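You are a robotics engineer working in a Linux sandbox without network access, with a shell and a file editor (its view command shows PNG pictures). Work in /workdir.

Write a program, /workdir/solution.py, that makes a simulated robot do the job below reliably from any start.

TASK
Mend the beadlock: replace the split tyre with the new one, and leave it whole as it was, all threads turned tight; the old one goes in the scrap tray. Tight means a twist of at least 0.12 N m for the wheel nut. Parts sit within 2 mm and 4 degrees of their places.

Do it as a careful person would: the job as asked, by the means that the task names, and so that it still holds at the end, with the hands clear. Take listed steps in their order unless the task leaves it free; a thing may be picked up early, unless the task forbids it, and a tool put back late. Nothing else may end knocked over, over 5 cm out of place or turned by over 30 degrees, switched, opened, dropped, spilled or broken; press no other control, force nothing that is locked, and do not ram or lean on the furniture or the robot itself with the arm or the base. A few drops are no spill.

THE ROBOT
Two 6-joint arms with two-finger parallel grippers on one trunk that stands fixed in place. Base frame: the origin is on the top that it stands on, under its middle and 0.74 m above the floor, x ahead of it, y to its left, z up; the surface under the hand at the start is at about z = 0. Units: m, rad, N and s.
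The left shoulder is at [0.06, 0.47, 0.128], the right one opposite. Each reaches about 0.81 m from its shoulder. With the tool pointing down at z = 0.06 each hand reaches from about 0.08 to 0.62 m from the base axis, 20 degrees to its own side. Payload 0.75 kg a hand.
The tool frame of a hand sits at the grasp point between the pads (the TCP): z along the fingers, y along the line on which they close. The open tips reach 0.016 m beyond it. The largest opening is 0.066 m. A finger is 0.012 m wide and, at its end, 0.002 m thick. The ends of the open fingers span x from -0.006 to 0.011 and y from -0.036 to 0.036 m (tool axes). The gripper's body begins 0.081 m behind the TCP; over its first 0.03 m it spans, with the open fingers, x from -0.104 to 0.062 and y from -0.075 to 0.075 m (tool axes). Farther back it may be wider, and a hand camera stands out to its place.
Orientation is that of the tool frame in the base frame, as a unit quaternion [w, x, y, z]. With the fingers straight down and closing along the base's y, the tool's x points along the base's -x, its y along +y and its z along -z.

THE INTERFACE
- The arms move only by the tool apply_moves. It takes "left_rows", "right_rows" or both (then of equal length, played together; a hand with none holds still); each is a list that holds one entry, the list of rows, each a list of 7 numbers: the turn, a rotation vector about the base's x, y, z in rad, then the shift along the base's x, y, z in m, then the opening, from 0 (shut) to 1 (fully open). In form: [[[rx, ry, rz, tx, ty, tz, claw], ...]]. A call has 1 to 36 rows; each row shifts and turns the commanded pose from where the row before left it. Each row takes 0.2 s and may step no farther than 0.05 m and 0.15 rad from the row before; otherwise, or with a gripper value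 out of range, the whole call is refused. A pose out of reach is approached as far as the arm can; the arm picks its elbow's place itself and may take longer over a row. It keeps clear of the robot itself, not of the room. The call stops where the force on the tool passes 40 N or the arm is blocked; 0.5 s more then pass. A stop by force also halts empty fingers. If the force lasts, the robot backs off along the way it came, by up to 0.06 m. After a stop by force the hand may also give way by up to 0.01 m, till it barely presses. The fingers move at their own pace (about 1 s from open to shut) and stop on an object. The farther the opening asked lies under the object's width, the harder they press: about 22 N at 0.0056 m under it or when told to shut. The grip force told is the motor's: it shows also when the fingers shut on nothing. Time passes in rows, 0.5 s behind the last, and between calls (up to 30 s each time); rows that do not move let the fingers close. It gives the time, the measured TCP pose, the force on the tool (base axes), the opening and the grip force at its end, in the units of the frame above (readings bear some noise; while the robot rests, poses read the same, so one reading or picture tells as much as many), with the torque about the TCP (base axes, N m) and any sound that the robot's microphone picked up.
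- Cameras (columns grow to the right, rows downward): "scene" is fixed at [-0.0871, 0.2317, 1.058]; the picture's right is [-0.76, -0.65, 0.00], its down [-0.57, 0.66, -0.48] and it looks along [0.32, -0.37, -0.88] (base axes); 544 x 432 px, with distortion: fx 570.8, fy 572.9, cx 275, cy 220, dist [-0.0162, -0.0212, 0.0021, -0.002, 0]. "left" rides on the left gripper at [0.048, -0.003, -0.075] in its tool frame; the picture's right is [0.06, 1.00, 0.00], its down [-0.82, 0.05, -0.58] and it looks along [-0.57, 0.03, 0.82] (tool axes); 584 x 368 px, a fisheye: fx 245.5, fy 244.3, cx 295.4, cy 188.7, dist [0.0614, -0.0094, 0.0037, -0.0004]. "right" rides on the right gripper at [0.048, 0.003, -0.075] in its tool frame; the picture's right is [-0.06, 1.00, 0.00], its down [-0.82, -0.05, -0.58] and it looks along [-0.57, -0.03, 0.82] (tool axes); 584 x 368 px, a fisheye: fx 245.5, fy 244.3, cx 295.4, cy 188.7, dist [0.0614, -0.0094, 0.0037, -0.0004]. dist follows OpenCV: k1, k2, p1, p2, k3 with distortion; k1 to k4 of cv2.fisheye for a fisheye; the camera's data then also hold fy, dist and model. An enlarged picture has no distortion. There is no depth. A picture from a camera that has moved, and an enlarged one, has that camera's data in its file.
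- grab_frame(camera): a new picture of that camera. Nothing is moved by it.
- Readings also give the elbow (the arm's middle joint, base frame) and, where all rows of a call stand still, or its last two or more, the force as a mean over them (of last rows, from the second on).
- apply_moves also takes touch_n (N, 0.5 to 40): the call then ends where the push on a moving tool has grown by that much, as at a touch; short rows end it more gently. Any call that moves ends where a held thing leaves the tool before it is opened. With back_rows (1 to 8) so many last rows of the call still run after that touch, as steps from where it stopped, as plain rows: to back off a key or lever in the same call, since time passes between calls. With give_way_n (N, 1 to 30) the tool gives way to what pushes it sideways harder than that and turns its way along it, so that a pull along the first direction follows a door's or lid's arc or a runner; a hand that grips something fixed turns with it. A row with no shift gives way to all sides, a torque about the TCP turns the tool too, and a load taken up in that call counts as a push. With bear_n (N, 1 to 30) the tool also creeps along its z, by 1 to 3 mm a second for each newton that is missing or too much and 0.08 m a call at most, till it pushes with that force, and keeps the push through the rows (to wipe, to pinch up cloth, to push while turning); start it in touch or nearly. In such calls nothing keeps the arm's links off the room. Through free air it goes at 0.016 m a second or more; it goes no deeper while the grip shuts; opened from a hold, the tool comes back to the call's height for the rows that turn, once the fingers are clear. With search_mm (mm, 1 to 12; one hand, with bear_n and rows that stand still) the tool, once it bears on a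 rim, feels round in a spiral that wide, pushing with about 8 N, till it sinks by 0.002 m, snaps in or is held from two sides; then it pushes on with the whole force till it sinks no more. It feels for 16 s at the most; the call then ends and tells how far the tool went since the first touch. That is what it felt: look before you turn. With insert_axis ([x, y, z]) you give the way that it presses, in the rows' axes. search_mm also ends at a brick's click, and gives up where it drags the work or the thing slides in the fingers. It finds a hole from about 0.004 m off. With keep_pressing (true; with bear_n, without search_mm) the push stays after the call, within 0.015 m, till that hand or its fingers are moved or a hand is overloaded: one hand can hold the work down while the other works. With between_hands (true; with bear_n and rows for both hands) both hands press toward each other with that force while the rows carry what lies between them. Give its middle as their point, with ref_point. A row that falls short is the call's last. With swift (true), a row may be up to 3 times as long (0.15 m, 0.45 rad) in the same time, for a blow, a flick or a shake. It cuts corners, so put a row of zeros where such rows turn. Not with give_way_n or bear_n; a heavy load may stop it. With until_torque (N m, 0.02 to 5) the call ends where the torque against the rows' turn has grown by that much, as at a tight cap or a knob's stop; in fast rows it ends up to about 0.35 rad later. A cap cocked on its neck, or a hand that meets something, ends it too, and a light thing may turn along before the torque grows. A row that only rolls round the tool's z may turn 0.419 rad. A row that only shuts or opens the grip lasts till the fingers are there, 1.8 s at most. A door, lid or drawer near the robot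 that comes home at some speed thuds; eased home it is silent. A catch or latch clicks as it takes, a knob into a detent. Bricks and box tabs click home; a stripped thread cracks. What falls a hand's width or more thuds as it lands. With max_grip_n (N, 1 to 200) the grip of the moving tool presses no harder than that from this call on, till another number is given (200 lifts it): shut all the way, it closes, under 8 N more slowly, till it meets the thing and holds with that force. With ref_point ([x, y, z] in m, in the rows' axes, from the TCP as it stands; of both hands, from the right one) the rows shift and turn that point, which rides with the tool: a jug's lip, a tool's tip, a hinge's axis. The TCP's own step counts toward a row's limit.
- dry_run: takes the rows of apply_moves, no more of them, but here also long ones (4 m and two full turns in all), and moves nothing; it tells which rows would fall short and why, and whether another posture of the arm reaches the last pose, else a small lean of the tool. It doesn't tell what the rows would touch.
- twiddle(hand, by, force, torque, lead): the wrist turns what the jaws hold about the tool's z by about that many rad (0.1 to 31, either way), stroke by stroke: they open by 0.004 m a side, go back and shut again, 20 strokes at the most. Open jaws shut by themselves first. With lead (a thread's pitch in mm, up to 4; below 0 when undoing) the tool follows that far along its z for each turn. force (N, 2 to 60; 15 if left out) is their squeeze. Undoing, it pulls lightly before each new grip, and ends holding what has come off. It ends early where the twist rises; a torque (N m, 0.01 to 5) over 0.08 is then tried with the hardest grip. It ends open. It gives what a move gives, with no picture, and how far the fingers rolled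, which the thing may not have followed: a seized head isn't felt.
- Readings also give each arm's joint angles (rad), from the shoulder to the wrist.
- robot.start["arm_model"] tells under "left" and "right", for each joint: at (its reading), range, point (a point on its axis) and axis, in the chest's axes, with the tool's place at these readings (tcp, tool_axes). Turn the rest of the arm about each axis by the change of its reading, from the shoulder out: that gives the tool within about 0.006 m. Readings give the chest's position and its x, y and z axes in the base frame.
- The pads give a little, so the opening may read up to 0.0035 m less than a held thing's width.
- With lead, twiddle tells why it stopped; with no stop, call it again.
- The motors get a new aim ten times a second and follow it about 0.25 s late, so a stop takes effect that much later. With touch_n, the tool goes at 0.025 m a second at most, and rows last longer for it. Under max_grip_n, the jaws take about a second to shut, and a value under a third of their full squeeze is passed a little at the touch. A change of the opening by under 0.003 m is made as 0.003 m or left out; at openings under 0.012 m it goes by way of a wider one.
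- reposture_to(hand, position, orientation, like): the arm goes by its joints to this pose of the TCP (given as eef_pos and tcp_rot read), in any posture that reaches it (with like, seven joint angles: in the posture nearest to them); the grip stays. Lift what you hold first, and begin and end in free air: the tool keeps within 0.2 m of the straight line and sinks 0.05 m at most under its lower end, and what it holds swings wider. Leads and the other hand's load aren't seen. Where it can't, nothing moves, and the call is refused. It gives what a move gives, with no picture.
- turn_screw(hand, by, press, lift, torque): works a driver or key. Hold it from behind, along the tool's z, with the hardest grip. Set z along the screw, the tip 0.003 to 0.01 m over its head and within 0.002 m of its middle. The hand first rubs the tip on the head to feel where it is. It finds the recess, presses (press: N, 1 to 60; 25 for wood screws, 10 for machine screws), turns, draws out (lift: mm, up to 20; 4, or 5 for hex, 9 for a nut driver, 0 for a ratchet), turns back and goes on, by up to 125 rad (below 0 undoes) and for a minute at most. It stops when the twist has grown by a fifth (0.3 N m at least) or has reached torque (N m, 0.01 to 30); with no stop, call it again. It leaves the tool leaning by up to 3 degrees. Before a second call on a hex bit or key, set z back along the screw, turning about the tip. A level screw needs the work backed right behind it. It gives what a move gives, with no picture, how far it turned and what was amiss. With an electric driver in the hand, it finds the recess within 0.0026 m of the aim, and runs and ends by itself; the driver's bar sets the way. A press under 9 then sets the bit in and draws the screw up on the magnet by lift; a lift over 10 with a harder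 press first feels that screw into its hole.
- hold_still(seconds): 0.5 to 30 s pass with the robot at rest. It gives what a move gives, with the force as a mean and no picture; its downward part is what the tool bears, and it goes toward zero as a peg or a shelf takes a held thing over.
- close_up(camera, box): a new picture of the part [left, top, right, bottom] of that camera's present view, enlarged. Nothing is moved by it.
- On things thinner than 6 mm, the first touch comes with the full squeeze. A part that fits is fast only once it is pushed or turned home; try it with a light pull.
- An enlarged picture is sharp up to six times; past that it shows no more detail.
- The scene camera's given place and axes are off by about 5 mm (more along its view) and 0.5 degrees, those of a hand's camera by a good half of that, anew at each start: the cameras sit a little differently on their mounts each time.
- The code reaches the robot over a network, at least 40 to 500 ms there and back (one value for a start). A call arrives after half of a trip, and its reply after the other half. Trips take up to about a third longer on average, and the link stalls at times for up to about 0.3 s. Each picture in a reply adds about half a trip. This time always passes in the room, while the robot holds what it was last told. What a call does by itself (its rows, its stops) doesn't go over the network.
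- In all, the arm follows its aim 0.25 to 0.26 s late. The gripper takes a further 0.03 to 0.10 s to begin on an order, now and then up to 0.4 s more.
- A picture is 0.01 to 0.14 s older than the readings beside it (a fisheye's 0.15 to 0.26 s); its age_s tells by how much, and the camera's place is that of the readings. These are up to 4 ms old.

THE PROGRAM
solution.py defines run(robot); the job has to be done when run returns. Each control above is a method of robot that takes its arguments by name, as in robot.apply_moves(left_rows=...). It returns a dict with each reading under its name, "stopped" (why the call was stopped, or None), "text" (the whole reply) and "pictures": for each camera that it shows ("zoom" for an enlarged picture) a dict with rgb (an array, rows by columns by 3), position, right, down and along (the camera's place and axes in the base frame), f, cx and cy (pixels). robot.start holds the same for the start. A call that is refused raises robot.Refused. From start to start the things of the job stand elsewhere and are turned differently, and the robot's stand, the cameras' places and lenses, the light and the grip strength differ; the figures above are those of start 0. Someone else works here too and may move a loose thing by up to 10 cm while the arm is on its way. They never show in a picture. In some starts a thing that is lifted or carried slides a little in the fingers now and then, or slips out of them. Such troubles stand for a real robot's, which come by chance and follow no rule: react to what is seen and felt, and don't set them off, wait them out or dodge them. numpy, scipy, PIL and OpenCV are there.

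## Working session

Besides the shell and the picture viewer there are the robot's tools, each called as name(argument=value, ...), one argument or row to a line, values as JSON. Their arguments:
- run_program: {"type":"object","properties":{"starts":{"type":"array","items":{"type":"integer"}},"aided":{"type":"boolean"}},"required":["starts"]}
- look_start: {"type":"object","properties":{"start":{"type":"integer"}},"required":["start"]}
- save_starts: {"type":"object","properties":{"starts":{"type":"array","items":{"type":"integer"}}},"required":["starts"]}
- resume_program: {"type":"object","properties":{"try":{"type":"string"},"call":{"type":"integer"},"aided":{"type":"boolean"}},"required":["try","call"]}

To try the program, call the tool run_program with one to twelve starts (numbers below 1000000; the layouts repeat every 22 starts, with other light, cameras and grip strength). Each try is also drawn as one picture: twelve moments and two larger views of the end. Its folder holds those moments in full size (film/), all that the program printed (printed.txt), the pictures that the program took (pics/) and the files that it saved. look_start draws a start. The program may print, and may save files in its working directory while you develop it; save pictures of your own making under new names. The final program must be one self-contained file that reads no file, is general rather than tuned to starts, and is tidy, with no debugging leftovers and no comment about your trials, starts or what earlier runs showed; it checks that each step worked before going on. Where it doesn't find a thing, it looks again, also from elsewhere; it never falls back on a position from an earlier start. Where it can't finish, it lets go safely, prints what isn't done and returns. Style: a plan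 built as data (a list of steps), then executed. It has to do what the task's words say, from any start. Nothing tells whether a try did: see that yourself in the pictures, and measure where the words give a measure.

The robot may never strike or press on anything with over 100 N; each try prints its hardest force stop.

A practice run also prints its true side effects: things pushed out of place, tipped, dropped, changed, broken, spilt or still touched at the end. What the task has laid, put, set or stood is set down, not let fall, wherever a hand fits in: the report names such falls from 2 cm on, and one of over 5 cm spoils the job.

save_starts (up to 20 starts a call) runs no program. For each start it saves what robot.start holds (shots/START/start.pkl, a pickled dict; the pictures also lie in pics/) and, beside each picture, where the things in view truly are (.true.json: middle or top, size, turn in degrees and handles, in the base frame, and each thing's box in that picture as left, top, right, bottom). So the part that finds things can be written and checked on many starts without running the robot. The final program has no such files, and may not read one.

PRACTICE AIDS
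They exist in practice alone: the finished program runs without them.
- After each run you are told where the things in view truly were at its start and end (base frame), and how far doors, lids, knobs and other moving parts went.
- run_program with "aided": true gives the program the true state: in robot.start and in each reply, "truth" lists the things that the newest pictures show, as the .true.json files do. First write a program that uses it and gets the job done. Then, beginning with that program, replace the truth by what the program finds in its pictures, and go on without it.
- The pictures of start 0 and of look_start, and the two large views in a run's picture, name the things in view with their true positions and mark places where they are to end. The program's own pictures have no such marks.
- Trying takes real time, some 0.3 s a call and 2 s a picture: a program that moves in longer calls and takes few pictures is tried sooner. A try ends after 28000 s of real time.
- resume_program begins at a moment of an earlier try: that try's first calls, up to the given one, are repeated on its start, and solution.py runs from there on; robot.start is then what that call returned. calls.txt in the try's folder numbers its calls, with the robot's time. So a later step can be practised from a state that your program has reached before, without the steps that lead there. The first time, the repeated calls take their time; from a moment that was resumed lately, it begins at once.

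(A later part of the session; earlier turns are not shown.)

```bash
cd /workdir && ls -la . src src_old runs && cat build.sh && cat src/0*.py src/10_geometry.py src/20_arm.py
```

```text
.:
total 616
drwxr-xr-x 10 agent agent   4096 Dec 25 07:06 .
drwxr-xr-x 22 root  root    4096 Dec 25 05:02 ..
drwxr-xr-x  2 agent agent   4096 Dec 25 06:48 __pycache__
-rw-r--r--  1 agent agent    568 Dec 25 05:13 an1.py
-rw-r--r--  1 agent agent    490 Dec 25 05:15 an2.py
-rw-r--r--  1 agent agent   1833 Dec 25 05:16 an3.py
-rw-r--r--  1 agent agent    473 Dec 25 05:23 an4.py
-rw-r--r--  1 agent agent    809 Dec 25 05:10 ba0.py
-rw-r--r--  1 agent agent   1679 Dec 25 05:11 ba1.py
-rw-r--r--  1 agent agent   5689 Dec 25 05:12 ba2.py
-rwxr-xr-x  1 agent agent    207 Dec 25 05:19 build.sh
-rw-r--r--  1 agent agent    309 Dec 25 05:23 core.py
-rw-r--r--  1 agent agent   1187 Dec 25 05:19 dev_log.py
-rw-r--r--  1 agent agent    736 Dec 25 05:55 dev_resume.py
-rw-r--r--  1 agent agent   1371 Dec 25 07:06 devview.py
-rw-r--r--  1 agent agent   3993 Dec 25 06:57 dims.py
-rw-r--r--  1 agent agent   1317 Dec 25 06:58 dims2.py
-rw-r--r--  1 agent agent   3510 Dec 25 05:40 exp.py
-rw-r--r--  1 agent agent   2874 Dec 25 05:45 exp_b.py
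-rw-r--r--  1 agent agent   3591 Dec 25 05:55 exp_c.py
-rw-r--r--  1 agent agent   3262 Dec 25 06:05 exp_d.py
-rw-r--r--  1 agent agent    478 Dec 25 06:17 exp_e.py
-rw-r--r--  1 agent agent   2722 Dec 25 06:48 exp_f.py
-rw-r--r--  1 agent agent   1713 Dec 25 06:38 exp_head.py
-rw-r--r--  1 agent agent   2652 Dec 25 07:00 fing.py
-rw-r--r--  1 agent agent   3837 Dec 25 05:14 lib0.py
-rw-r--r--  1 agent agent    523 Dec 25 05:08 mont.py
-rw-r--r--  1 agent agent    650 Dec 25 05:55 notes.py
drwxr-xr-x  2 agent agent   4096 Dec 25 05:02 pics
drwxr-xr-x 24 agent agent   4096 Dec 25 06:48 runs
drwxr-xr-x 24 agent agent   4096 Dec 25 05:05 shots
-rw-r--r--  1 agent agent 470184 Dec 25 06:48 solution.py
drwxr-xr-x  2 agent agent   4096 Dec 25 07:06 src
drwxr-xr-x  2 agent agent   4096 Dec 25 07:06 src_old
drwxr-xr-x  3 agent agent   4096 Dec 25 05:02 start0
-rw-r--r--  1 agent agent    710 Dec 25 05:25 t1.py
-rw-r--r--  1 agent agent    574 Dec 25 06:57 t2.py
-rw-r--r--  1 agent agent   1363 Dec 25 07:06 t3.py
drwxr-xr-x  2 agent agent   4096 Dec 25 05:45 tmp

runs:
total 96
drwxr-xr-x 24 agent agent 4096 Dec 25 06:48 .
drwxr-xr-x 10 agent agent 4096 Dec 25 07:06 ..
drwxr-xr-x  4 agent agent 4096 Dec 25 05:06 003_start0
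drwxr-xr-x  4 agent agent 4096 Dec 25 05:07 004_start0
drwxr-xr-x  4 agent agent 4096 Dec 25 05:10 005_start0
drwxr-xr-x  4 agent agent 4096 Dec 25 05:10 005_start13
drwxr-xr-x  4 agent agent 4096 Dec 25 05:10 005_start20
drwxr-xr-x  4 agent agent 4096 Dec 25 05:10 005_start5
drwxr-xr-x  4 agent agent 4096 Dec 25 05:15 006_start0
drwxr-xr-x  4 agent agent 4096 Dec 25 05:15 006_start20
drwxr-xr-x  4 agent agent 4096 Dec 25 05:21 007_start0
drwxr-xr-x  4 agent agent 4096 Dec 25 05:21 007_start20
drwxr-xr-x  4 agent agent 4096 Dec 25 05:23 008_start0
drwxr-xr-x  4 agent agent 4096 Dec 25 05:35 009_start0
drwxr-xr-x  4 agent agent 4096 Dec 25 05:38 010_start0
drwxr-xr-x  4 agent agent 4096 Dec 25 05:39 011_start0
drwxr-xr-x  4 agent agent 4096 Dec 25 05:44 012_start0
drwxr-xr-x  4 agent agent 4096 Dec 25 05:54 013_start0
drwxr-xr-x  4 agent agent 4096 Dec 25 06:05 014_start0
drwxr-xr-x  4 agent agent 4096 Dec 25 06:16 015_start0
drwxr-xr-x  4 agent agent 4096 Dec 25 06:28 016_start0
drwxr-xr-x  4 agent agent 4096 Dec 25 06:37 017_start0
drwxr-xr-x  4 agent agent 4096 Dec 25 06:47 018_start0
drwxr-xr-x  4 agent agent 4096 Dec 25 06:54 019_start0

src:
total 48
drwxr-xr-x  2 agent agent 4096 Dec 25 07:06 .
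drwxr-xr-x 10 agent agent 4096 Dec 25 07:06 ..
-rw-r--r--  1 agent agent 3582 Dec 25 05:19 10_geometry.py
-rw-r--r--  1 agent agent 6962 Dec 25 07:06 20_arm.py
-rw-r--r--  1 agent agent 1557 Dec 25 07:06 25_hand.py
-rw-r--r--  1 agent agent 3823 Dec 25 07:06 30_camera.py
-rw-r--r--  1 agent agent 6061 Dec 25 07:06 40_edges.py
-rw-r--r--  1 agent agent 5986 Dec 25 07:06 50_things.py
-rw-r--r--  1 agent agent 2535 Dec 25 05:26 60_eye.py

src_old:
total 40
drwxr-xr-x  2 agent agent 4096 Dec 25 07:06 .
drwxr-xr-x 10 agent agent 4096 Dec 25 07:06 ..
-rw-r--r--  1 agent agent 3582 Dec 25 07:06 10_geometry.py
-rw-r--r--  1 agent agent 6499 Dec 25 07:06 20_arm.py
-rw-r--r--  1 agent agent 3959 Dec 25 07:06 30_camera.py
-rw-r--r--  1 agent agent 6389 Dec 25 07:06 40_edges.py
-rw-r--r--  1 agent agent 1111 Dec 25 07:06 50_shapes.py
-rw-r--r--  1 agent agent 2535 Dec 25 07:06 60_eye.py
#!/bin/bash
# dev build: all sources + experiment + recorder
cat src/[0-8]*.py > solution.py; echo >> solution.py; cat ${1:-exp.py} dev_log.py >> solution.py; python3 -m py_compile solution.py && echo built
import cv2
import numpy as np
from scipy.optimize import least_squares
from scipy.spatial.transform import Rotation

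MM = 0.001
DEG = np.pi / 180
UP = np.array([0.0, 0.0, 1.0])


# ---------------------------------------------------------------- geometry

def frame(position=(0, 0, 0), turn=(0, 0, 0)):
    """A 4x4 pose from a position and a rotation vector or matrix."""
    pose = np.eye(4)
    turn = np.asarray(turn, float)
    pose[:3, :3] = turn if turn.ndim == 2 else cv2.Rodrigues(turn)[0]
    pose[:3, 3] = position
    return pose


def inverse(pose):
    return frame(-pose[:3, :3].T @ pose[:3, 3], pose[:3, :3].T)


def apply(pose, points):
    return np.asarray(points, float) @ pose[:3, :3].T + pose[:3, 3]


def shifted(pose, shift):
    return frame(pose[:3, 3] + shift, pose[:3, :3])


def offset(start, end):
    """Shift and rotation vector, in world axes, that take one pose to another."""
    turn = Rotation.from_matrix(end[:3, :3] @ start[:3, :3].T).as_rotvec()
    return np.r_[end[:3, 3] - start[:3, 3], turn]


def moved(pose, step):
    """The inverse of offset: the pose after that shift and turn."""
    return frame(pose[:3, 3] + step[:3], frame(turn=step[3:])[:3, :3] @ pose[:3, :3])


def hand_down(position, yaw):
    """Tool pose with the fingers straight down; at yaw 0 they close along y."""
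    return frame(position, (0, 0, yaw)) @ frame(turn=np.diag([-1.0, 1.0, -1.0]))


def yaw_of(tool):
    return np.arctan2(-tool[0, 1], tool[1, 1])


def lean(pose):
    """Angle between the pose's z axis and the vertical, either way up."""
    return np.arccos(min(1.0, abs(pose[2, 2])))


def wrap(angle, period=2 * np.pi):
    return (angle + period / 2) % period - period / 2


def norm(vector):
    return np.linalg.norm(vector, axis=-1)


def ramp(value, zero, one):
    return np.clip((value - zero) / (one - zero), 0, 1)


class Chain:
    """The right arm's kinematics, over its six real joints."""
    JOINTS = [0, 1, 3, 4, 5, 6]

    def __init__(self, start):
        model = start["arm_model"]["right"]
        chest = np.array(start["chest position"])
        self.home = np.array(model["at"])[self.JOINTS]
        self.limits = np.array(model["range"])[self.JOINTS]
        self.points = np.array(model["point"])[self.JOINTS] + chest
        self.axes = np.array(model["axis"])[self.JOINTS]
        self.axes /= norm(self.axes)[:, None]
        tool_axes = Rotation.from_matrix(np.array(model["tool_axes"]).T).as_matrix()
        self.tool = frame(np.array(model["tcp"]) + chest, tool_axes)

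    def forward(self, q):
        """Tool pose and Jacobian."""
        pose, axes, points = np.eye(4), [], []
        for axis, point, angle in zip(self.axes, self.points, q - self.home):
            axes.append(pose[:3, :3] @ axis)
            points.append(apply(pose, point))
            turn = cv2.Rodrigues(axis * angle)[0]
            pose = pose @ frame(point - turn @ point, turn)
        pose = pose @ self.tool
        axes = np.array(axes)
        return pose, np.vstack([np.cross(axes, pose[:3, 3] - np.array(points)).T, axes.T])

    def pose(self, q):
        return self.forward(q)[0]

    def solve(self, target, q):
        """Joint angles near q that reach the target."""
        for _ in range(40):
            pose, jacobian = self.forward(q)
            error = offset(pose, target)
            if np.abs(error).max() < 1e-6:
                break
            step = np.linalg.solve(jacobian.T @ jacobian + 1e-6 * np.eye(6), jacobian.T @ error)
            q = q + step * min(1.0, 0.3 / np.abs(step).max())
        return q


# ---------------------------------------------------------------- the arm

OPEN_WIDTH = 66 * MM
TIP_REACH = 16 * MM


class Arm:
    """Moves the right hand to true poses.

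    Each joint rests anywhere within a friction band round its aim. The band's middle and half
    width are learned while moving; a joint is aimed at the band's edge while it has to move and
    at the middle to rest. `zero` holds the joints' errors as found with the hand camera.
    """
    STIFFNESS = np.array([80.0, 80.0, 80.0, 10.0, 10.0, 10.0])
    HALF_BAND = np.array([2.5, 15, 10, 4, 5, 3]) * 1e-3
    SCATTER = np.array([1.0, 1.5, 1.5, 2, 2.5, 3]) * 1e-3

    def __init__(self, robot):
        self.robot = robot
        self.chain = Chain(robot.start)
        self.zero = np.zeros(6)
        self.claw = min(1.0, robot.start["right_gripper_width"] / OPEN_WIDTH)
        self.band = np.stack([np.zeros(6), self.HALF_BAND], axis=1)
        self.doubt = np.array([np.diag([(0.6 * h + 3e-3) ** 2, (0.3 * h) ** 2]) for h in self.HALF_BAND])
        self.read(robot.start)
        self.aim = self.q.copy()

    def read(self, reply):
        """Take in a reply; the tool's pose refines the coarser joint readings."""
        self.reply = reply
        self.width = reply["right_gripper_width"]
        w, x, y, z = reply["right_tcp_rot"]
        told = frame(reply["right_eef_pos"], Rotation.from_quat([x, y, z, w]).as_matrix())
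        q = np.array(reply["right_joint angles"])[Chain.JOINTS]
        pose, jacobian = self.chain.forward(q)
        weight = np.array([12, 12, 12, 1, 1, 1.0])
        self.q = q + np.linalg.lstsq(np.vstack([jacobian * weight[:, None], np.eye(6)]),
                                     np.r_[offset(pose, told) * weight, np.zeros(6)], rcond=None)[0]

    @property
    def pose(self):
        return self.chain.pose(self.q + self.zero)

    def joints_for(self, target, near=None):
        return self.chain.solve(target, (self.q if near is None else near) + self.zero) - self.zero

    def lost_aim(self):
        """The robot has set its aim anew: take the joints to rest in their bands' middles."""
        self.aim = self.q + self.band[:, 0]
        self.doubt[:, 0, 0] += (0.6 * self.HALF_BAND + 2e-3) ** 2

    def play(self, aims, claw=None, **options):
        """Send joint aims as rows; returns why the robot stopped, if it did."""
        self.claw = self.claw if claw is None else float(np.clip(claw, 0, 1))
        rows, pose = [], self.chain.pose(self.aim)
        for aim in aims:
            following = self.chain.pose(aim)
            step = offset(pose, following)
            parts = int(max(norm(step[:3]) / 0.049, norm(step[3:]) / 0.148)) + 1
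            rows += [[float(v) for v in np.r_[step[3:], step[:3]] / parts] + [self.claw]] * parts
            pose = following
        for first in range(0, len(rows), 36):
            self.read(self.robot.apply_moves(right_rows=[rows[first:first + 36]], **options))
            if self.reply["stopped"]:
                self.lost_aim()
                return self.reply["stopped"]
        self.aim = aims[-1].copy()
        return None

    def line(self, targets, speed):
        """Joint angles, one set a row, along straight lines through the targets.

        The last joint goes the way round that stays within its range.
        """
        path = [self.q]
        for target in targets:
            q = path[-1]
            pose = self.chain.pose(q + self.zero)
            turn = pose[:3, :3].T @ target[:3, :3]
            roll = np.arctan2(turn[1, 0] - turn[0, 1], turn[0, 0] + turn[1, 1])
            step = offset(pose, target @ frame(turn=(0, 0, -roll)))
            ends = q[5], np.clip(wrap(self.joints_for(moved(pose, step), q)[5] + roll), -3.0, 3.0)
            count = int(max(norm(step[:3]) / (0.2 * speed), norm(step[3:]) / 0.12, np.ptp(ends) / 0.13)) + 1
            for share in np.linspace(0, 1, count + 1)[1:]:
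                q = self.joints_for(moved(pose, step * share), q)
                path.append(np.r_[q[:5], np.interp(share, (0, 1), ends)])

    def follow(self, path, learn=True, claw=None):
        """Lead the joints along the path against their friction, then let them rest."""
        middle, half = self.band.T
        steps = np.diff(path, axis=0)
        ahead = path[np.minimum(np.arange(len(steps)) + 4, len(steps))] - path[:-1]
        sense = np.zeros_like(steps)
        for k in range(len(steps)):
            before = sense[k - 1] if k else np.zeros(6)
            travel = ahead[k] if k else np.where(np.abs(ahead[0]) > 4e-4, ahead[0], 0)
            sense[k] = np.where(np.abs(travel) > 4e-4, np.sign(travel), before)
        aims = [path[0] + middle + 0.8 * half * sense[0]]
        aims += list(path[1:] + middle + half * sense)
        aims += [aims[-1]] * 2 + [path[-1] + middle]
        stopped = self.play(aims, claw)
        if learn and not stopped:
            self.learn(path, sense[-1])
        return stopped

    def learn(self, path, sense):
        """A Kalman step on each joint's band from how far it fell short."""
        travel = np.abs(np.diff(path, axis=0)).sum(axis=0).max()
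        for j in np.flatnonzero(sense):
            self.doubt[j] += np.diag([1.0, 0.3]) * ((0.02 * travel) ** 2 + 0.5e-3 ** 2)
            edge = np.array([1.0, sense[j]])
            short = path[-1, j] - self.q[j]
            if short * sense[j] > 0 and abs(self.q[j] - path[0, j]) < 0.3 * abs(path[-1, j] - path[0, j]):
                short += sense[j] * (0.08 * self.band[j, 1] + 0.5e-3)
            gain = self.doubt[j] @ edge / (edge @ self.doubt[j] @ edge + self.SCATTER[j] ** 2)
            self.band[j] += gain * short
            self.band[j, 1] = np.clip(self.band[j, 1], 0.3 * self.HALF_BAND[j], 2.2 * self.HALF_BAND[j])
            self.doubt[j] -= np.outer(gain, edge @ self.doubt[j])

    def move(self, *targets, speed=0.15, learn=True, claw=None):
        return self.follow(self.line(targets, speed), learn, claw)

    def settle(self, target, within=0.4 * MM, tries=5):
        """Small moves till the fingertips are that near their place; returns the miss."""
        tips = (0, 0, TIP_REACH)
        for attempt in range(tries + 1):
            error = offset(self.pose, target)
            miss = apply(target, tips) - apply(self.pose, tips)
            askew = norm(error[3:5]) > 0.6 * DEG or abs(error[5]) > 1.2 * DEG
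            if attempt == tries or (norm(miss * (1, 1, 0.6)) < within and not askew):
                break
            if askew:
                goal = self.joints_for(target)
            else:
                jacobian = self.chain.forward(self.q + self.zero)[1]
                goal = self.q + np.r_[np.linalg.solve(jacobian[:3, :3], miss), 0, 0, 0]
            if self.follow(np.array([self.q, goal])):
                break
        return norm(miss)

    def grip(self, width):
        self.play([self.aim], width / OPEN_WIDTH)
        return self.widthcat: 'src/0*.py': No such file or directory
```

```bash
cd /workdir && cat src/25_hand.py src/30_camera.py src/40_edges.py
```

```text
# ---------------------------------------------------------------- the hand's shape

def half_spaces(rows):
    """Rows (a, b, c, d) that mean a x + b y + c z <= d, in mm, scaled to distances in m."""
    rows = np.array(rows, float)
    return rows / norm(rows[:, :3])[:, None] * (1, 1, 1, MM)


def finger(width, side):
    """One finger as a wedge in the tool's frame."""
    half = width / 2 / MM
    return half_spaces([(0, -side, 0, -half), (0, side, 0.49, half + 10.4), (1, 0, 0.19, 11.7),
                        (-1, 0, 0.37, 6.9), (0, 0, 1, 16), (0, 0, -1, 81)])


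def behind(planes, points, eye, margin):
    """Which points a convex body hides from the eye."""
    here = planes[:, 3] + margin - points @ planes[:, :3].T
    there = planes[:, 3] + margin - planes[:, :3] @ eye
    share = here / (here - there + 1e-12)
    enter = np.where(here < 0, np.where(there > 0, share, 2), 0).max(axis=1)
    leave = np.where((there < 0) & (here >= 0), share, 1).min(axis=1)
    return enter < leave


def clearance(tool, width, obstacles):
    """How far the fingers and the gripper's body stay from a cloud of points."""
    points = apply(inverse(tool), obstacles)
    jaws = np.r_[finger(width, 1)[1:], finger(width, -1)[1:2]]
    body = half_spaces([(1, 0, 0, 64), (-1, 0, 0, 104), (0, 1, 0, 75), (0, -1, 0, 75), (0, 0, 1, -81)])
    camera = half_spaces([(1, 0, 0, 72), (-1, 0, 0, -25), (0, 1, 0, 25), (0, -1, 0, 25), (0, 0, 1, -63)])
    return min((points @ planes[:, :3].T - planes[:, 3]).max(axis=1).min() for planes in (jaws, body, camera))


# ---------------------------------------------------------------- pictures

class Picture:
    """A picture of the hand camera: its lens, the camera's `pose`, and the hand that it was taken with."""

    def __init__(self, data):
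        self.rgb = data["rgb"]
        self.focal = np.array([data["f"], data.get("fy", data["f"])])
        self.centre = np.array([data["cx"], data["cy"]])
        self.fisheye = np.array(data["dist"], float) if data.get("model") == "fisheye" else None
        axes = np.array([data["right"], data["down"], data["along"]]).T
        self.pose = frame(data["position"], Rotation.from_matrix(axes).as_matrix())
        self.smooth = cv2.GaussianBlur(self.rgb.astype(np.float32), (0, 0), 0.8)
        self.cast = np.zeros(3)
        self.joints, self.tool, self.width = None, None, OPEN_WIDTH

    def project(self, points):
        """Pixels of world points; points that the lens can't see land far outside."""
        x, y, z = np.moveaxis(apply(inverse(self.pose), points), -1, 0)
        radius = np.hypot(x, y) + 1e-12
        angle = np.arctan2(radius, z)
        if self.fisheye is None:
            scale = 1 / np.maximum(z, 1e-6)
        else:
            scale = angle * np.polyval([*self.fisheye[::-1], 1], angle ** 2) / radius
        pixels = np.stack([x * scale, y * scale], -1) * self.focal + self.centre
        return np.where((angle < 1.05)[..., None], pixels, -9e3)

    def shows(self, pixels, margin=1):
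        height, width = self.rgb.shape[:2]
        return ((pixels >= margin) & (pixels <= (width - 1 - margin, height - 1 - margin))).all(axis=-1)

    def in_sight(self, points, bodies=(), margin=0.7 * MM):
        """Which points lie in the picture, hidden neither by a finger nor by one of the (thing, pose) bodies."""
        seen = self.shows(self.project(points), 4)
        for thing, pose in bodies:
            seen &= ~thing.hides(pose, points, self.pose[:3, 3], 2 * margin)
        if self.tool is not None:
            local, eye = (apply(inverse(self.tool), p) for p in (points, self.pose[:3, 3]))
            for side in (1, -1):
                seen &= ~behind(finger(self.width, side), local, eye, margin)
        return seen

    def sample(self, pixels):
        """Colours at a grid (rows by columns by 2) of pixels."""
        return cv2.remap(self.smooth, pixels.astype(np.float32), None, cv2.INTER_LINEAR,
                         borderMode=cv2.BORDER_REPLICATE)

    def tones(self, colours):
        """Redness, blueness and lightness, on log scales on which the wooden top is zero."""
        red, green, blue = np.moveaxis(np.log(colours + 4.0), -1, 0)
        tones = np.stack([red - green, blue - green, np.log(colours.mean(axis=-1) + 4.0)], -1)
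        return np.moveaxis(tones - self.cast, -1, 0)


MATERIALS = {
    "blue": lambda r, b, l: ramp(b - r, 0.7, 0.95) * ramp(-r, 0.25, 0.4),
    "wood": lambda r, b, l: ramp(abs(b - r), 0.34, 0.2) * ramp(abs(r), 0.25, 0.15) * ramp(l, -1.2, -0.9),
    "red": lambda r, b, l: ramp(r, 0.45, 0.75) * ramp(b, -0.15, 0.1),
    "orange": lambda r, b, l: ramp(r, 0.15, 0.3) * ramp(b, -0.15, -0.4),
    "yellow": lambda r, b, l: ramp(b, -0.15, -0.35) * ramp(r, 0.2, 0.1),
    "white": lambda r, b, l: ramp(b - r, 0.2, 0.3) * ramp(b - r, 0.85, 0.7) * ramp(l, -0.5, -0.1),
    "grey": lambda r, b, l: ramp(b - r, 0.12, 0.24) * ramp(b - r, 0.85, 0.7) * ramp(l, -1.2, -0.9),
    "black": lambda r, b, l: ramp(l, -0.45, -0.75) * ramp(abs(b - r - 0.4), 0.55, 0.4),
    "any": lambda r, b, l: np.ones_like(r),
}


def likeness(materials, tones):
    """How much the tones look like one of the materials, or with '-' in front like none of them."""
    value = np.max([MATERIALS[name](*tones) for name in materials.lstrip("-").split()], axis=0)
    return 1 - value if materials.startswith("-") else value


# ---------------------------------------------------------------- fitting shapes to edges

class Edges:
    """Points on edges of a body, with their outward directions and the materials on both sides."""

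    def __init__(self, points, outward, inside, outside=None, weight=1.0, along=None):
        self.points, self.outward = np.broadcast_arrays(np.array(points, float), outward)
        self.along = np.cross(UP, self.outward) if along is None else np.broadcast_to(along, self.points.shape)
        self.inside, self.outside, self.weight = inside, outside or "-" + inside, weight


def around(count):
    angles = (np.arange(count) + 0.5) * 2 * np.pi / count
    return np.stack([np.cos(angles), np.sin(angles), np.zeros(count)], axis=1)


def outline(eye, corners, spokes, sense=1):
    """Of a profile's (radius, height) corners, the one that the eye sees farthest out (or in) along each spoke."""
    radius, height = np.array(corners, float).T * MM
    slope = (radius[None] - (spokes @ eye)[:, None]) / np.maximum(eye[2] - height, 1e-3)[None]
    best = (sense * slope).argmax(axis=1)
    return spokes * radius[best, None] + UP * height[best, None]


def rim(eye, corners, inside, outside=None, weight=1.0, sense=1, centre=(0, 0, 0)):
    """The outline of a turned shape or, with sense -1, of a bore."""
    spokes = around(int(14 + 2.4 * corners[0][0]))
    return Edges(outline(eye - centre, corners, spokes, sense) + centre, spokes * sense, inside, outside, weight)


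def border(eye, halves, heights, inside, outside):
    """The four sides of a box's outline, without its rounded corners."""
    sides = []
    for axis in (0, 1):
        line = np.outer(np.arange(8 - halves[1 - axis], halves[1 - axis] - 7, 3.0), np.eye(3)[1 - axis]) * MM
        for outward in (np.eye(3)[axis], -np.eye(3)[axis]):
            corner = outline(eye, [(halves[axis] + grow, z) for grow, z in heights], outward[None])
            sides.append(Edges(line + corner, outward, inside, outside))
    return sides


def find_edges(picture, edges, keep, pose, reach):
    """Search across the kept edge points, `reach` pixels either way: the points matched, their pixels and normals."""
    points = apply(pose, edges.points[keep])
    pixels = picture.project(points)
    along, outward = (picture.project(points + 1e-4 * way[keep] @ pose[:3, :3].T) - pixels
                      for way in (edges.along, edges.outward))
    normals = along[:, ::-1] * (1, -1) / (norm(along)[:, None] + 1e-12)
    normals *= np.sign((outward * normals).sum(axis=1))[:, None]

    gap = 3
    steps = np.arange(-reach - gap, reach + gap + 1.0)
    grid = pixels[:, None] + steps[None, :, None] * normals[:, None]
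    colours = picture.sample(grid)
    tones, valid = picture.tones(colours), picture.shows(grid)
    inner, outer = slice(0, -2 * gap), slice(2 * gap, None)
    sides = (likeness(edges.inside, tones) * valid)[:, inner] * (likeness(edges.outside, tones) * valid)[:, outer]
    change = colours[:, outer] - colours[:, inner]
    slope = ((colours[:, gap + 1:1 - gap] - colours[:, gap - 1:-1 - gap]) * change).sum(axis=-1) / (norm(change) + 1e-6)
    peak = np.zeros_like(slope, bool)
    peak[:, 1:-1] = (slope[:, 1:-1] >= slope[:, :-2]) & (slope[:, 1:-1] > slope[:, 2:])
    quality = sides * peak * ramp(slope, 3, 12)
    best = (quality * slope.clip(0) ** 0.5 * np.exp(-0.7 * (steps[gap:-gap] / reach) ** 2)).argmax(axis=1)
    rows = np.flatnonzero(quality[np.arange(len(best)), best] > 0.3)
    best = best[rows]
    before, top, after = (slope[rows, best + k] for k in (-1, 0, 1))
    place = steps[best + gap] + 0.5 * (before - after) / (before - 2 * top + after - 1e-9)
    return edges.points[keep][rows], pixels[rows] + place[:, None] * normals[rows], normals[rows]


class Fit:
    """A fitted pose, how many edge points agree with it, and their share of those in sight."""

    def __init__(self, pose, count=0, share=0.0):
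        self.pose, self.count, self.share = pose, count, share

    def __bool__(self):
        return self.count >= 20 and self.share >= 0.45


def fit_shape(picture, thing, guess, doubt, reach, bodies=(), start=None):
    """Fit a thing's pose to its edges, searching `reach` metres round them at first.

    `doubt` is the guess's spread in shift (mm) and turn (degrees), in the guess's own axes.
    """
    pose = guess if start is None else start
    axes = np.kron(np.eye(2), guess[:3, :3])
    prior = axes @ np.diag(1 / (np.array(doubt) * np.repeat([MM, DEG], 3)) ** 2) @ axes.T
    widest = max(6.0, reach * picture.focal[0] / norm(pose[:3, 3] - picture.pose[:3, 3]))
    for span in np.geomspace(widest, 3, int(np.log(widest / 3) / 0.45) + 2).round().astype(int):
        eye, found, looked = apply(inverse(pose), picture.pose[:3, 3]), [], 0
        for edges in thing.edges(eye):
            points = apply(pose, edges.points)
            keep = picture.in_sight(points, bodies) & ~thing.hides(pose, points, picture.pose[:3, 3], -0.5 * MM)
            if keep.any() and (edges.weight == 1 or span < 12):
                matches = find_edges(picture, edges, keep, pose, span)
                found.append((*matches, np.full(len(matches[0]), edges.weight)))
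                looked += keep.sum() * edges.weight
        if sum(len(group[0]) for group in found) < 10:
            return Fit(pose)
        points, pixels, normals, weights = map(np.concatenate, zip(*found))

        def misses(at):
            return ((picture.project(apply(at, points)) - pixels) * normals).sum(axis=1)

        for width in np.geomspace(span, max(0.8, span / 8), 5):
            miss = misses(pose)
            slopes = np.stack([misses(moved(pose, step)) - miss for step in np.eye(6) * 1e-5], axis=1) / 1e-5
            weighted = slopes.T * weights / (1 + (miss / width) ** 2) ** 2 / max(1.0, 0.3 * span) ** 2
            pose = moved(pose, -np.linalg.solve(weighted @ slopes + prior, weighted @ miss + prior @ offset(guess, pose)))
    agree = np.abs(misses(pose)) < 1.5
    return Fit(pose, int(agree.sum()), weights[agree].sum() / looked)
```

```bash
cd /workdir && cat src/50_things.py src/60_eye.py; cat dev_log.py core.py devview.py notes.py
```

```text
# ---------------------------------------------------------------- the things (sizes in mm)

class Thing:
    """A thing's bulk as tubes (inner and outer radius, foot, top), and its look from above."""

    def __init__(self, name, tubes, colour=None, size=None, level=None):
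        self.name, self.tubes, self.colour = name, np.array(tubes, float).reshape(-1, 4) * MM, colour
        self.radius, self.height = self.tubes[:, [1, 3]].max(axis=0, initial=0)
        self.size = np.array(size) * MM if size else np.full(2, 2 * self.radius)
        self.level = level * MM if level else self.height

    def hides(self, pose, points, eye, margin):
        """Which points the thing hides from the eye."""
        points, eye = apply(inverse(pose), points), apply(inverse(pose), eye)
        ray = eye - points
        rise = np.where(np.abs(ray[:, 2]) > 1e-9, ray[:, 2], 1e-9)
        nearest = -(points[:, :2] * ray[:, :2]).sum(axis=1) / ((ray[:, :2] ** 2).sum(axis=1) + 1e-12)
        covered = np.zeros(len(points), bool)
        for inner, outer, foot, top in self.tubes:
            ends = np.clip((np.array([[foot + 0.3 * MM], [top - 0.3 * MM]]) - points[:, 2]) / rise, 0, 1)
            enter, leave = ends.min(axis=0), ends.max(axis=0)
            radii = [norm(points[:, :2] + ray[:, :2] * t[:, None]) for t in (enter, leave, nearest.clip(enter, leave))]
            covered |= (leave > enter) & (radii[2] < outer + margin) & (np.maximum(*radii[:2]) > inner - margin)
        return covered

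    def cloud(self):
        """Points on the thing's outside."""
        return np.concatenate([around(24) * outer + UP * z for _, outer, foot, top in self.tubes
                               for z in np.linspace(foot, top, int((top - foot) / 0.012) + 2)])


class Part(Thing):
    """A part of the wheel.

    On the stand its foot lies at `seat`, and it starts onto the drum or stud at `entry`. The
    fingertips take it `tips` over its foot, opened to `opening`; it then reads `width`.
    """

    def __init__(self, name, tubes, colour, rims, seat, entry, tips, width, opening, level=None):
        super().__init__(name, tubes, colour, level=level)
        self.rims = rims
        self.seat, self.entry, self.tips, self.width, self.opening = np.array([seat, entry, tips, width, opening]) * MM

    def edges(self, eye):
        return [rim(eye, *spec) for spec in self.rims]


NUT = Part("wheel nut", [(4.3, 9, 0, 4), (4.3, 14, 4, 14.5)], "red",
           [([(14.05, 4), (14.05, 14.1)], "red"), ([(4.36, 14.5)], "red", "any", 0.5, -1)],
           seat=87, entry=98.7, tips=2, width=26.7, opening=44)
FACE = Part("wheel face", [(18.6, 24.4, 0, 4), (4.5, 10, 0, 14)], "white",
            [([(24.3, 0), (24.45, 4)], "white"), ([(9.95, 14)], "white grey", "any", 0.3),
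             ([(4.45, 14)], "white grey", "any", 0.3, -1)],
            seat=73, entry=98.7, tips=6, width=18.6, opening=36, level=4)
RING = Part("bead ring", [(21.9, 26, 0.7, 8)], "orange",
            [([(26.05, 0.7), (26.05, 7.3)], "orange"), ([(21.85, 1.2), (21.85, 6.8)], "orange", None, 1, -1)],
            seat=65, entry=70.5, tips=1.8, width=50.5, opening=66)
NEW_TYRE = Part("new tyre", [(22.3, 28.5, 0, 26)], "black yellow",
                [([(24.8, 26)], "yellow"), ([(23.55, 26)], "yellow", None, 1, -1)],
                seat=39, entry=70.5, tips=12, width=56.1, opening=66)
OLD_TYRE = Part("split tyre", [(22.3, 28.3, 0, 26)], "grey",
                [([(28.3, 2.2), (28.3, 23.8)], "grey", "-grey"), ([(22.3, 25.2)], "grey", "any", 0.5, -1)],
                seat=39, entry=70.5, tips=12, width=56.1, opening=66)


class Stand(Thing):
    """The tyre stand, known by its blue plate; `whole` adds the edges of the wheel as it is found."""

    def __init__(self, whole=False):
        wheel = [(0, 28.3, 41, 63), (0, 26, 65, 73), (0, 24.4, 73, 77), (0, 14, 91, 101.5)]
        super().__init__("tyre stand", [(0, 12, 8, 36), (0, 25, 36, 39), (0, 21, 39, 70.5), (0, 4, 70.5, 98.7)]
                         + wheel * whole, "blue", (76, 110), 7.3)
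        self.whole = whole

    def edges(self, eye):
        groups = border(eye, (37.9, 55), [(0, 0), (0, 7.3)], "blue", "wood")
        groups += [rim(eye, [(3.9, 8)], "-blue", "blue", 0.4, centre=np.array([x, y, 0]) * MM)
                   for x in (-28.25, 28.25) for y in (-45.35, 45.35)]
        if self.whole:
            groups += [rim(eye, [(r, z + part.seat / MM) for r, z in part.rims[0][0]], part.colour)
                       for part in (RING, FACE, NUT)]
        return groups

    def cloud(self):
        corners = [(x, y, 0.008) for x in (-0.038, 0, 0.038) for y in np.linspace(-0.055, 0.055, 7)]
        return np.r_[super().cloud(), corners]


class Tray(Thing):
    FLOOR = 4 * MM

    def __init__(self):
        super().__init__("scrap tray", [], "red", (100, 120), 30)
        self.radius, self.height = 78 * MM, 30 * MM

    def edges(self, eye):
        return border(eye, (50, 60), [(-3, 1), (0, 29)], "red", "wood")

    def cloud(self):
        along = np.linspace(-1, 1, 13)
        return np.array([(*(self.size / 2 * p), self.height) for t in along for s in (-1, 1) for p in ((t, s), (s, t))])


class Fingers(Thing):
    """The outline of the open fingers' ends, in the tool's frame."""
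    LINES = [((8.96, 3.25, 14.55), (13.34, 15.03, -9.45), (1, 0, 0)),
             ((7.5, -0.1, 16), (0, -0.1, 16), (0, -1, 0)),
             ((-1.42, 0.08, 14.55), (-10.34, 2.62, -9.45), (-1, 0, 0))]

    def __init__(self, width):
        super().__init__("fingers", [])
        self.width = width

    def edges(self, eye):
        lines = [np.array(line) * MM * (1, side, 1) + np.outer((1, 1, 0), (0, side * self.width / 2, 0))
                 for line in self.LINES for side in (1, -1)]
        return [Edges(np.linspace(start, end, 16), outward / MM, "black", along=(end - start) / norm(end - start))
                for start, end, outward in lines]


STAND, WHOLE_WHEEL, TRAY = Stand(), Stand(whole=True), Tray()


# ---------------------------------------------------------------- the hand camera

class Eye:
    """The right hand's camera. It calibrates its mount and the arm's joints on the tyre stand."""

    def __init__(self, robot, arm):
        self.robot, self.arm = robot, arm
        self.wide = Picture(robot.start["pictures"]["right"])
        self.told_mount = inverse(arm.pose) @ self.wide.pose
        self.mount = self.told_mount
        self.cast = wood_cast(self.wide)
        self.sightings = []

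    def adopt(self, data):
        picture = Picture(data)
        self.arm.q = picture.q = self.arm.chain.solve(picture.pose @ inverse(self.told_mount), self.arm.q)
        picture.pose, picture.cast = self.arm.pose @ self.mount, self.cast
        return picture

    def frame(self):
        return self.adopt(self.robot.grab_frame(camera="right")["pictures"]["right"])

    def zoom(self, points, margin=8):
        """An enlarged picture that holds these world points."""
        self.wide.pose = self.arm.pose @ self.mount
        size = np.array(self.wide.rgb.shape[1::-1])
        pixels = np.clip(self.wide.project(points), 0, size)
        low, high = pixels.min(axis=0), pixels.max(axis=0)
        half = np.clip((high - low).max() / 2 + margin, 45, 140)
        middle = np.clip((low + high) / 2, half, size - half)
        box = [int(v) for v in np.r_[middle - half, middle + half]]
        return self.adopt(self.robot.close_up(camera="right", box=box)["pictures"]["zoom"])

    def calibrate(self, picture, seen):
        """Add a sighting of the stand and refit; returns the stand's pose."""
        self.sightings.append((picture.q, inverse(picture.pose) @ seen))
        spread = np.r_[np.array([1.2, 1, 1, 3, 3, 4]) * DEG, [2.5 * MM] * 3, [0.25 * DEG] * 3, 1, 1, 1]
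        hub = frame((0, 0, 70 * MM))

        def unpack(x):
            return x[:6], self.told_mount @ frame(x[6:9], x[9:12]), frame((x[12], x[13], 0), (0, 0, x[14]))

        def misses(x):
            zero, mount, stand = unpack(x)
            errors = [offset(stand @ hub, self.arm.chain.pose(q + zero) @ mount @ relative @ hub)
                      for q, relative in self.sightings]
            return np.r_[np.ravel(errors / np.repeat([0.7 * MM, 0.12 * DEG], 3)), x / spread]

        start = np.r_[self.arm.zero, np.zeros(6), seen[:2, 3], np.arctan2(seen[1, 0], seen[0, 0])]
        result = least_squares(misses, start, x_scale=np.minimum(spread, 0.02))
        self.arm.zero, self.mount, stand = unpack(result.x)
        return stand


# ---- development only: record every call
import pickle as _pickle, time as _time, sys as _sys, traceback as _tb
np.set_printoptions(precision=4, suppress=True, linewidth=220)
class Recorder:
    def __init__(s, robot):
        s._r = robot; s.start = robot.start; s.Refused = robot.Refused; s.log = [('start', {}, robot.start)]; s.last_truth = robot.start.get('truth')
    def __getattr__(s, name):
        fn = getattr(s._r, name)
        def call(**kw):
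            r = fn(**kw); s.log.append((name, kw, r)); s.last_truth = r.get('truth', s.last_truth); return r
        return call
    def note(s, tag, **kw): s.log.append(('note', dict(tag=tag, **kw), {}))
    def save(s): _pickle.dump(s.log, open('log.pkl', 'wb'))
    def truth(s, name):
        for th in s.last_truth or []:
            if th['name'] == name and 'centre' in th: return th
    def n(s): return sum(1 for l in s.log if l[0] not in ('note', 'start'))
def run(robot):
    rec = Recorder(robot); out = _sys.stdout; f = open('out.txt', 'w'); _sys.stdout = f
    try: experiment(rec)
    except Exception: _tb.print_exc(file=f); _tb.print_exc(file=out)
    finally:
        _sys.stdout = out; f.close(); rec.save()
import glob, pickle
for _f in sorted(glob.glob('/workdir/src/[0-8]*.py')): exec(compile(open(_f).read(),_f,'exec'))
np.set_printoptions(precision=4, suppress=True, linewidth=220)
def load(run): return pickle.load(open(f'/workdir/runs/{run}/log.pkl','rb'))
class Fake:
    def __init__(s,start): s.start=start
from core import *
from PIL import Image
def draw(pic,thing,pose,bodies=(),im=None,scale=1):
    if im is None:
        im=np.ascontiguousarray(pic.rgb.copy())
        if scale!=1: im=cv2.resize(im,None,fx=scale,fy=scale,interpolation=cv2.INTER_CUBIC)
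    eye=apply(inverse(pose),pic.pose[:3,3])
    for e in thing.edges(eye):
        P=apply(pose,e.points); keep=pic.in_sight(P,bodies)&~thing.hides(pose,P,pic.pose[:3,3],-0.5*MM)
        if not keep.any(): continue
        pts,px,n=find_edges(pic,e,keep,pose,3)
        for p,q in zip(e.points[keep],pic.project(P[keep])):
            ok=len(pts) and np.abs(pts-p).sum(1).min()<1e-9
            cv2.circle(im,tuple(np.round((q+0.5)*scale-0.5).astype(int).tolist()),2,(0,255,0) if ok else (255,0,255),-1)
    return im
def sheet(ims,cols,out='/workdir/tmp/a.png',maxw=2000,labels=None):
    w=max(i.shape[1] for i in ims); h=max(i.shape[0] for i in ims); rows=(len(ims)+cols-1)//cols
    W=np.zeros((h*rows,w*cols,3),np.uint8)
    for k,i in enumerate(ims):
        i=np.ascontiguousarray(i.copy())
        if labels: cv2.putText(i,str(labels[k]),(4,24),cv2.FONT_HERSHEY_SIMPLEX,0.8,(0,255,255),2)
        W[(k//cols)*h:(k//cols)*h+i.shape[0],(k%cols)*w:(k%cols)*w+i.shape[1]]=i
    if W.shape[1]>maxw: W=cv2.resize(W,(maxw,int(W.shape[0]*maxw/W.shape[1])),interpolation=cv2.INTER_AREA)
    Image.fromarray(W).save(out)
from devview import *
import sys
def noted(run):
    out=[]; last=None; truth=None
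    for name,kw,r in load(run):
        if r.get('pictures') and name in('close_up','grab_frame'): last=list(r['pictures'].values())[0]; truth=r.get('truth')
        if name=='note' and 'pose' in kw and last is not None:
            p=Picture(last); p.pose=kw['pose']; p.tag=kw['tag']; p.kw=kw; p.truth=truth; out.append(p)
    return out
if __name__=='__main__':
    ps=[p for p in noted(sys.argv[1]) if any(p.tag==t or (t.endswith('*') and p.tag.startswith(t[:-1])) for t in sys.argv[3:])]
    sheet([p.rgb for p in ps],int(sys.argv[2]),labels=[p.tag for p in ps])
```

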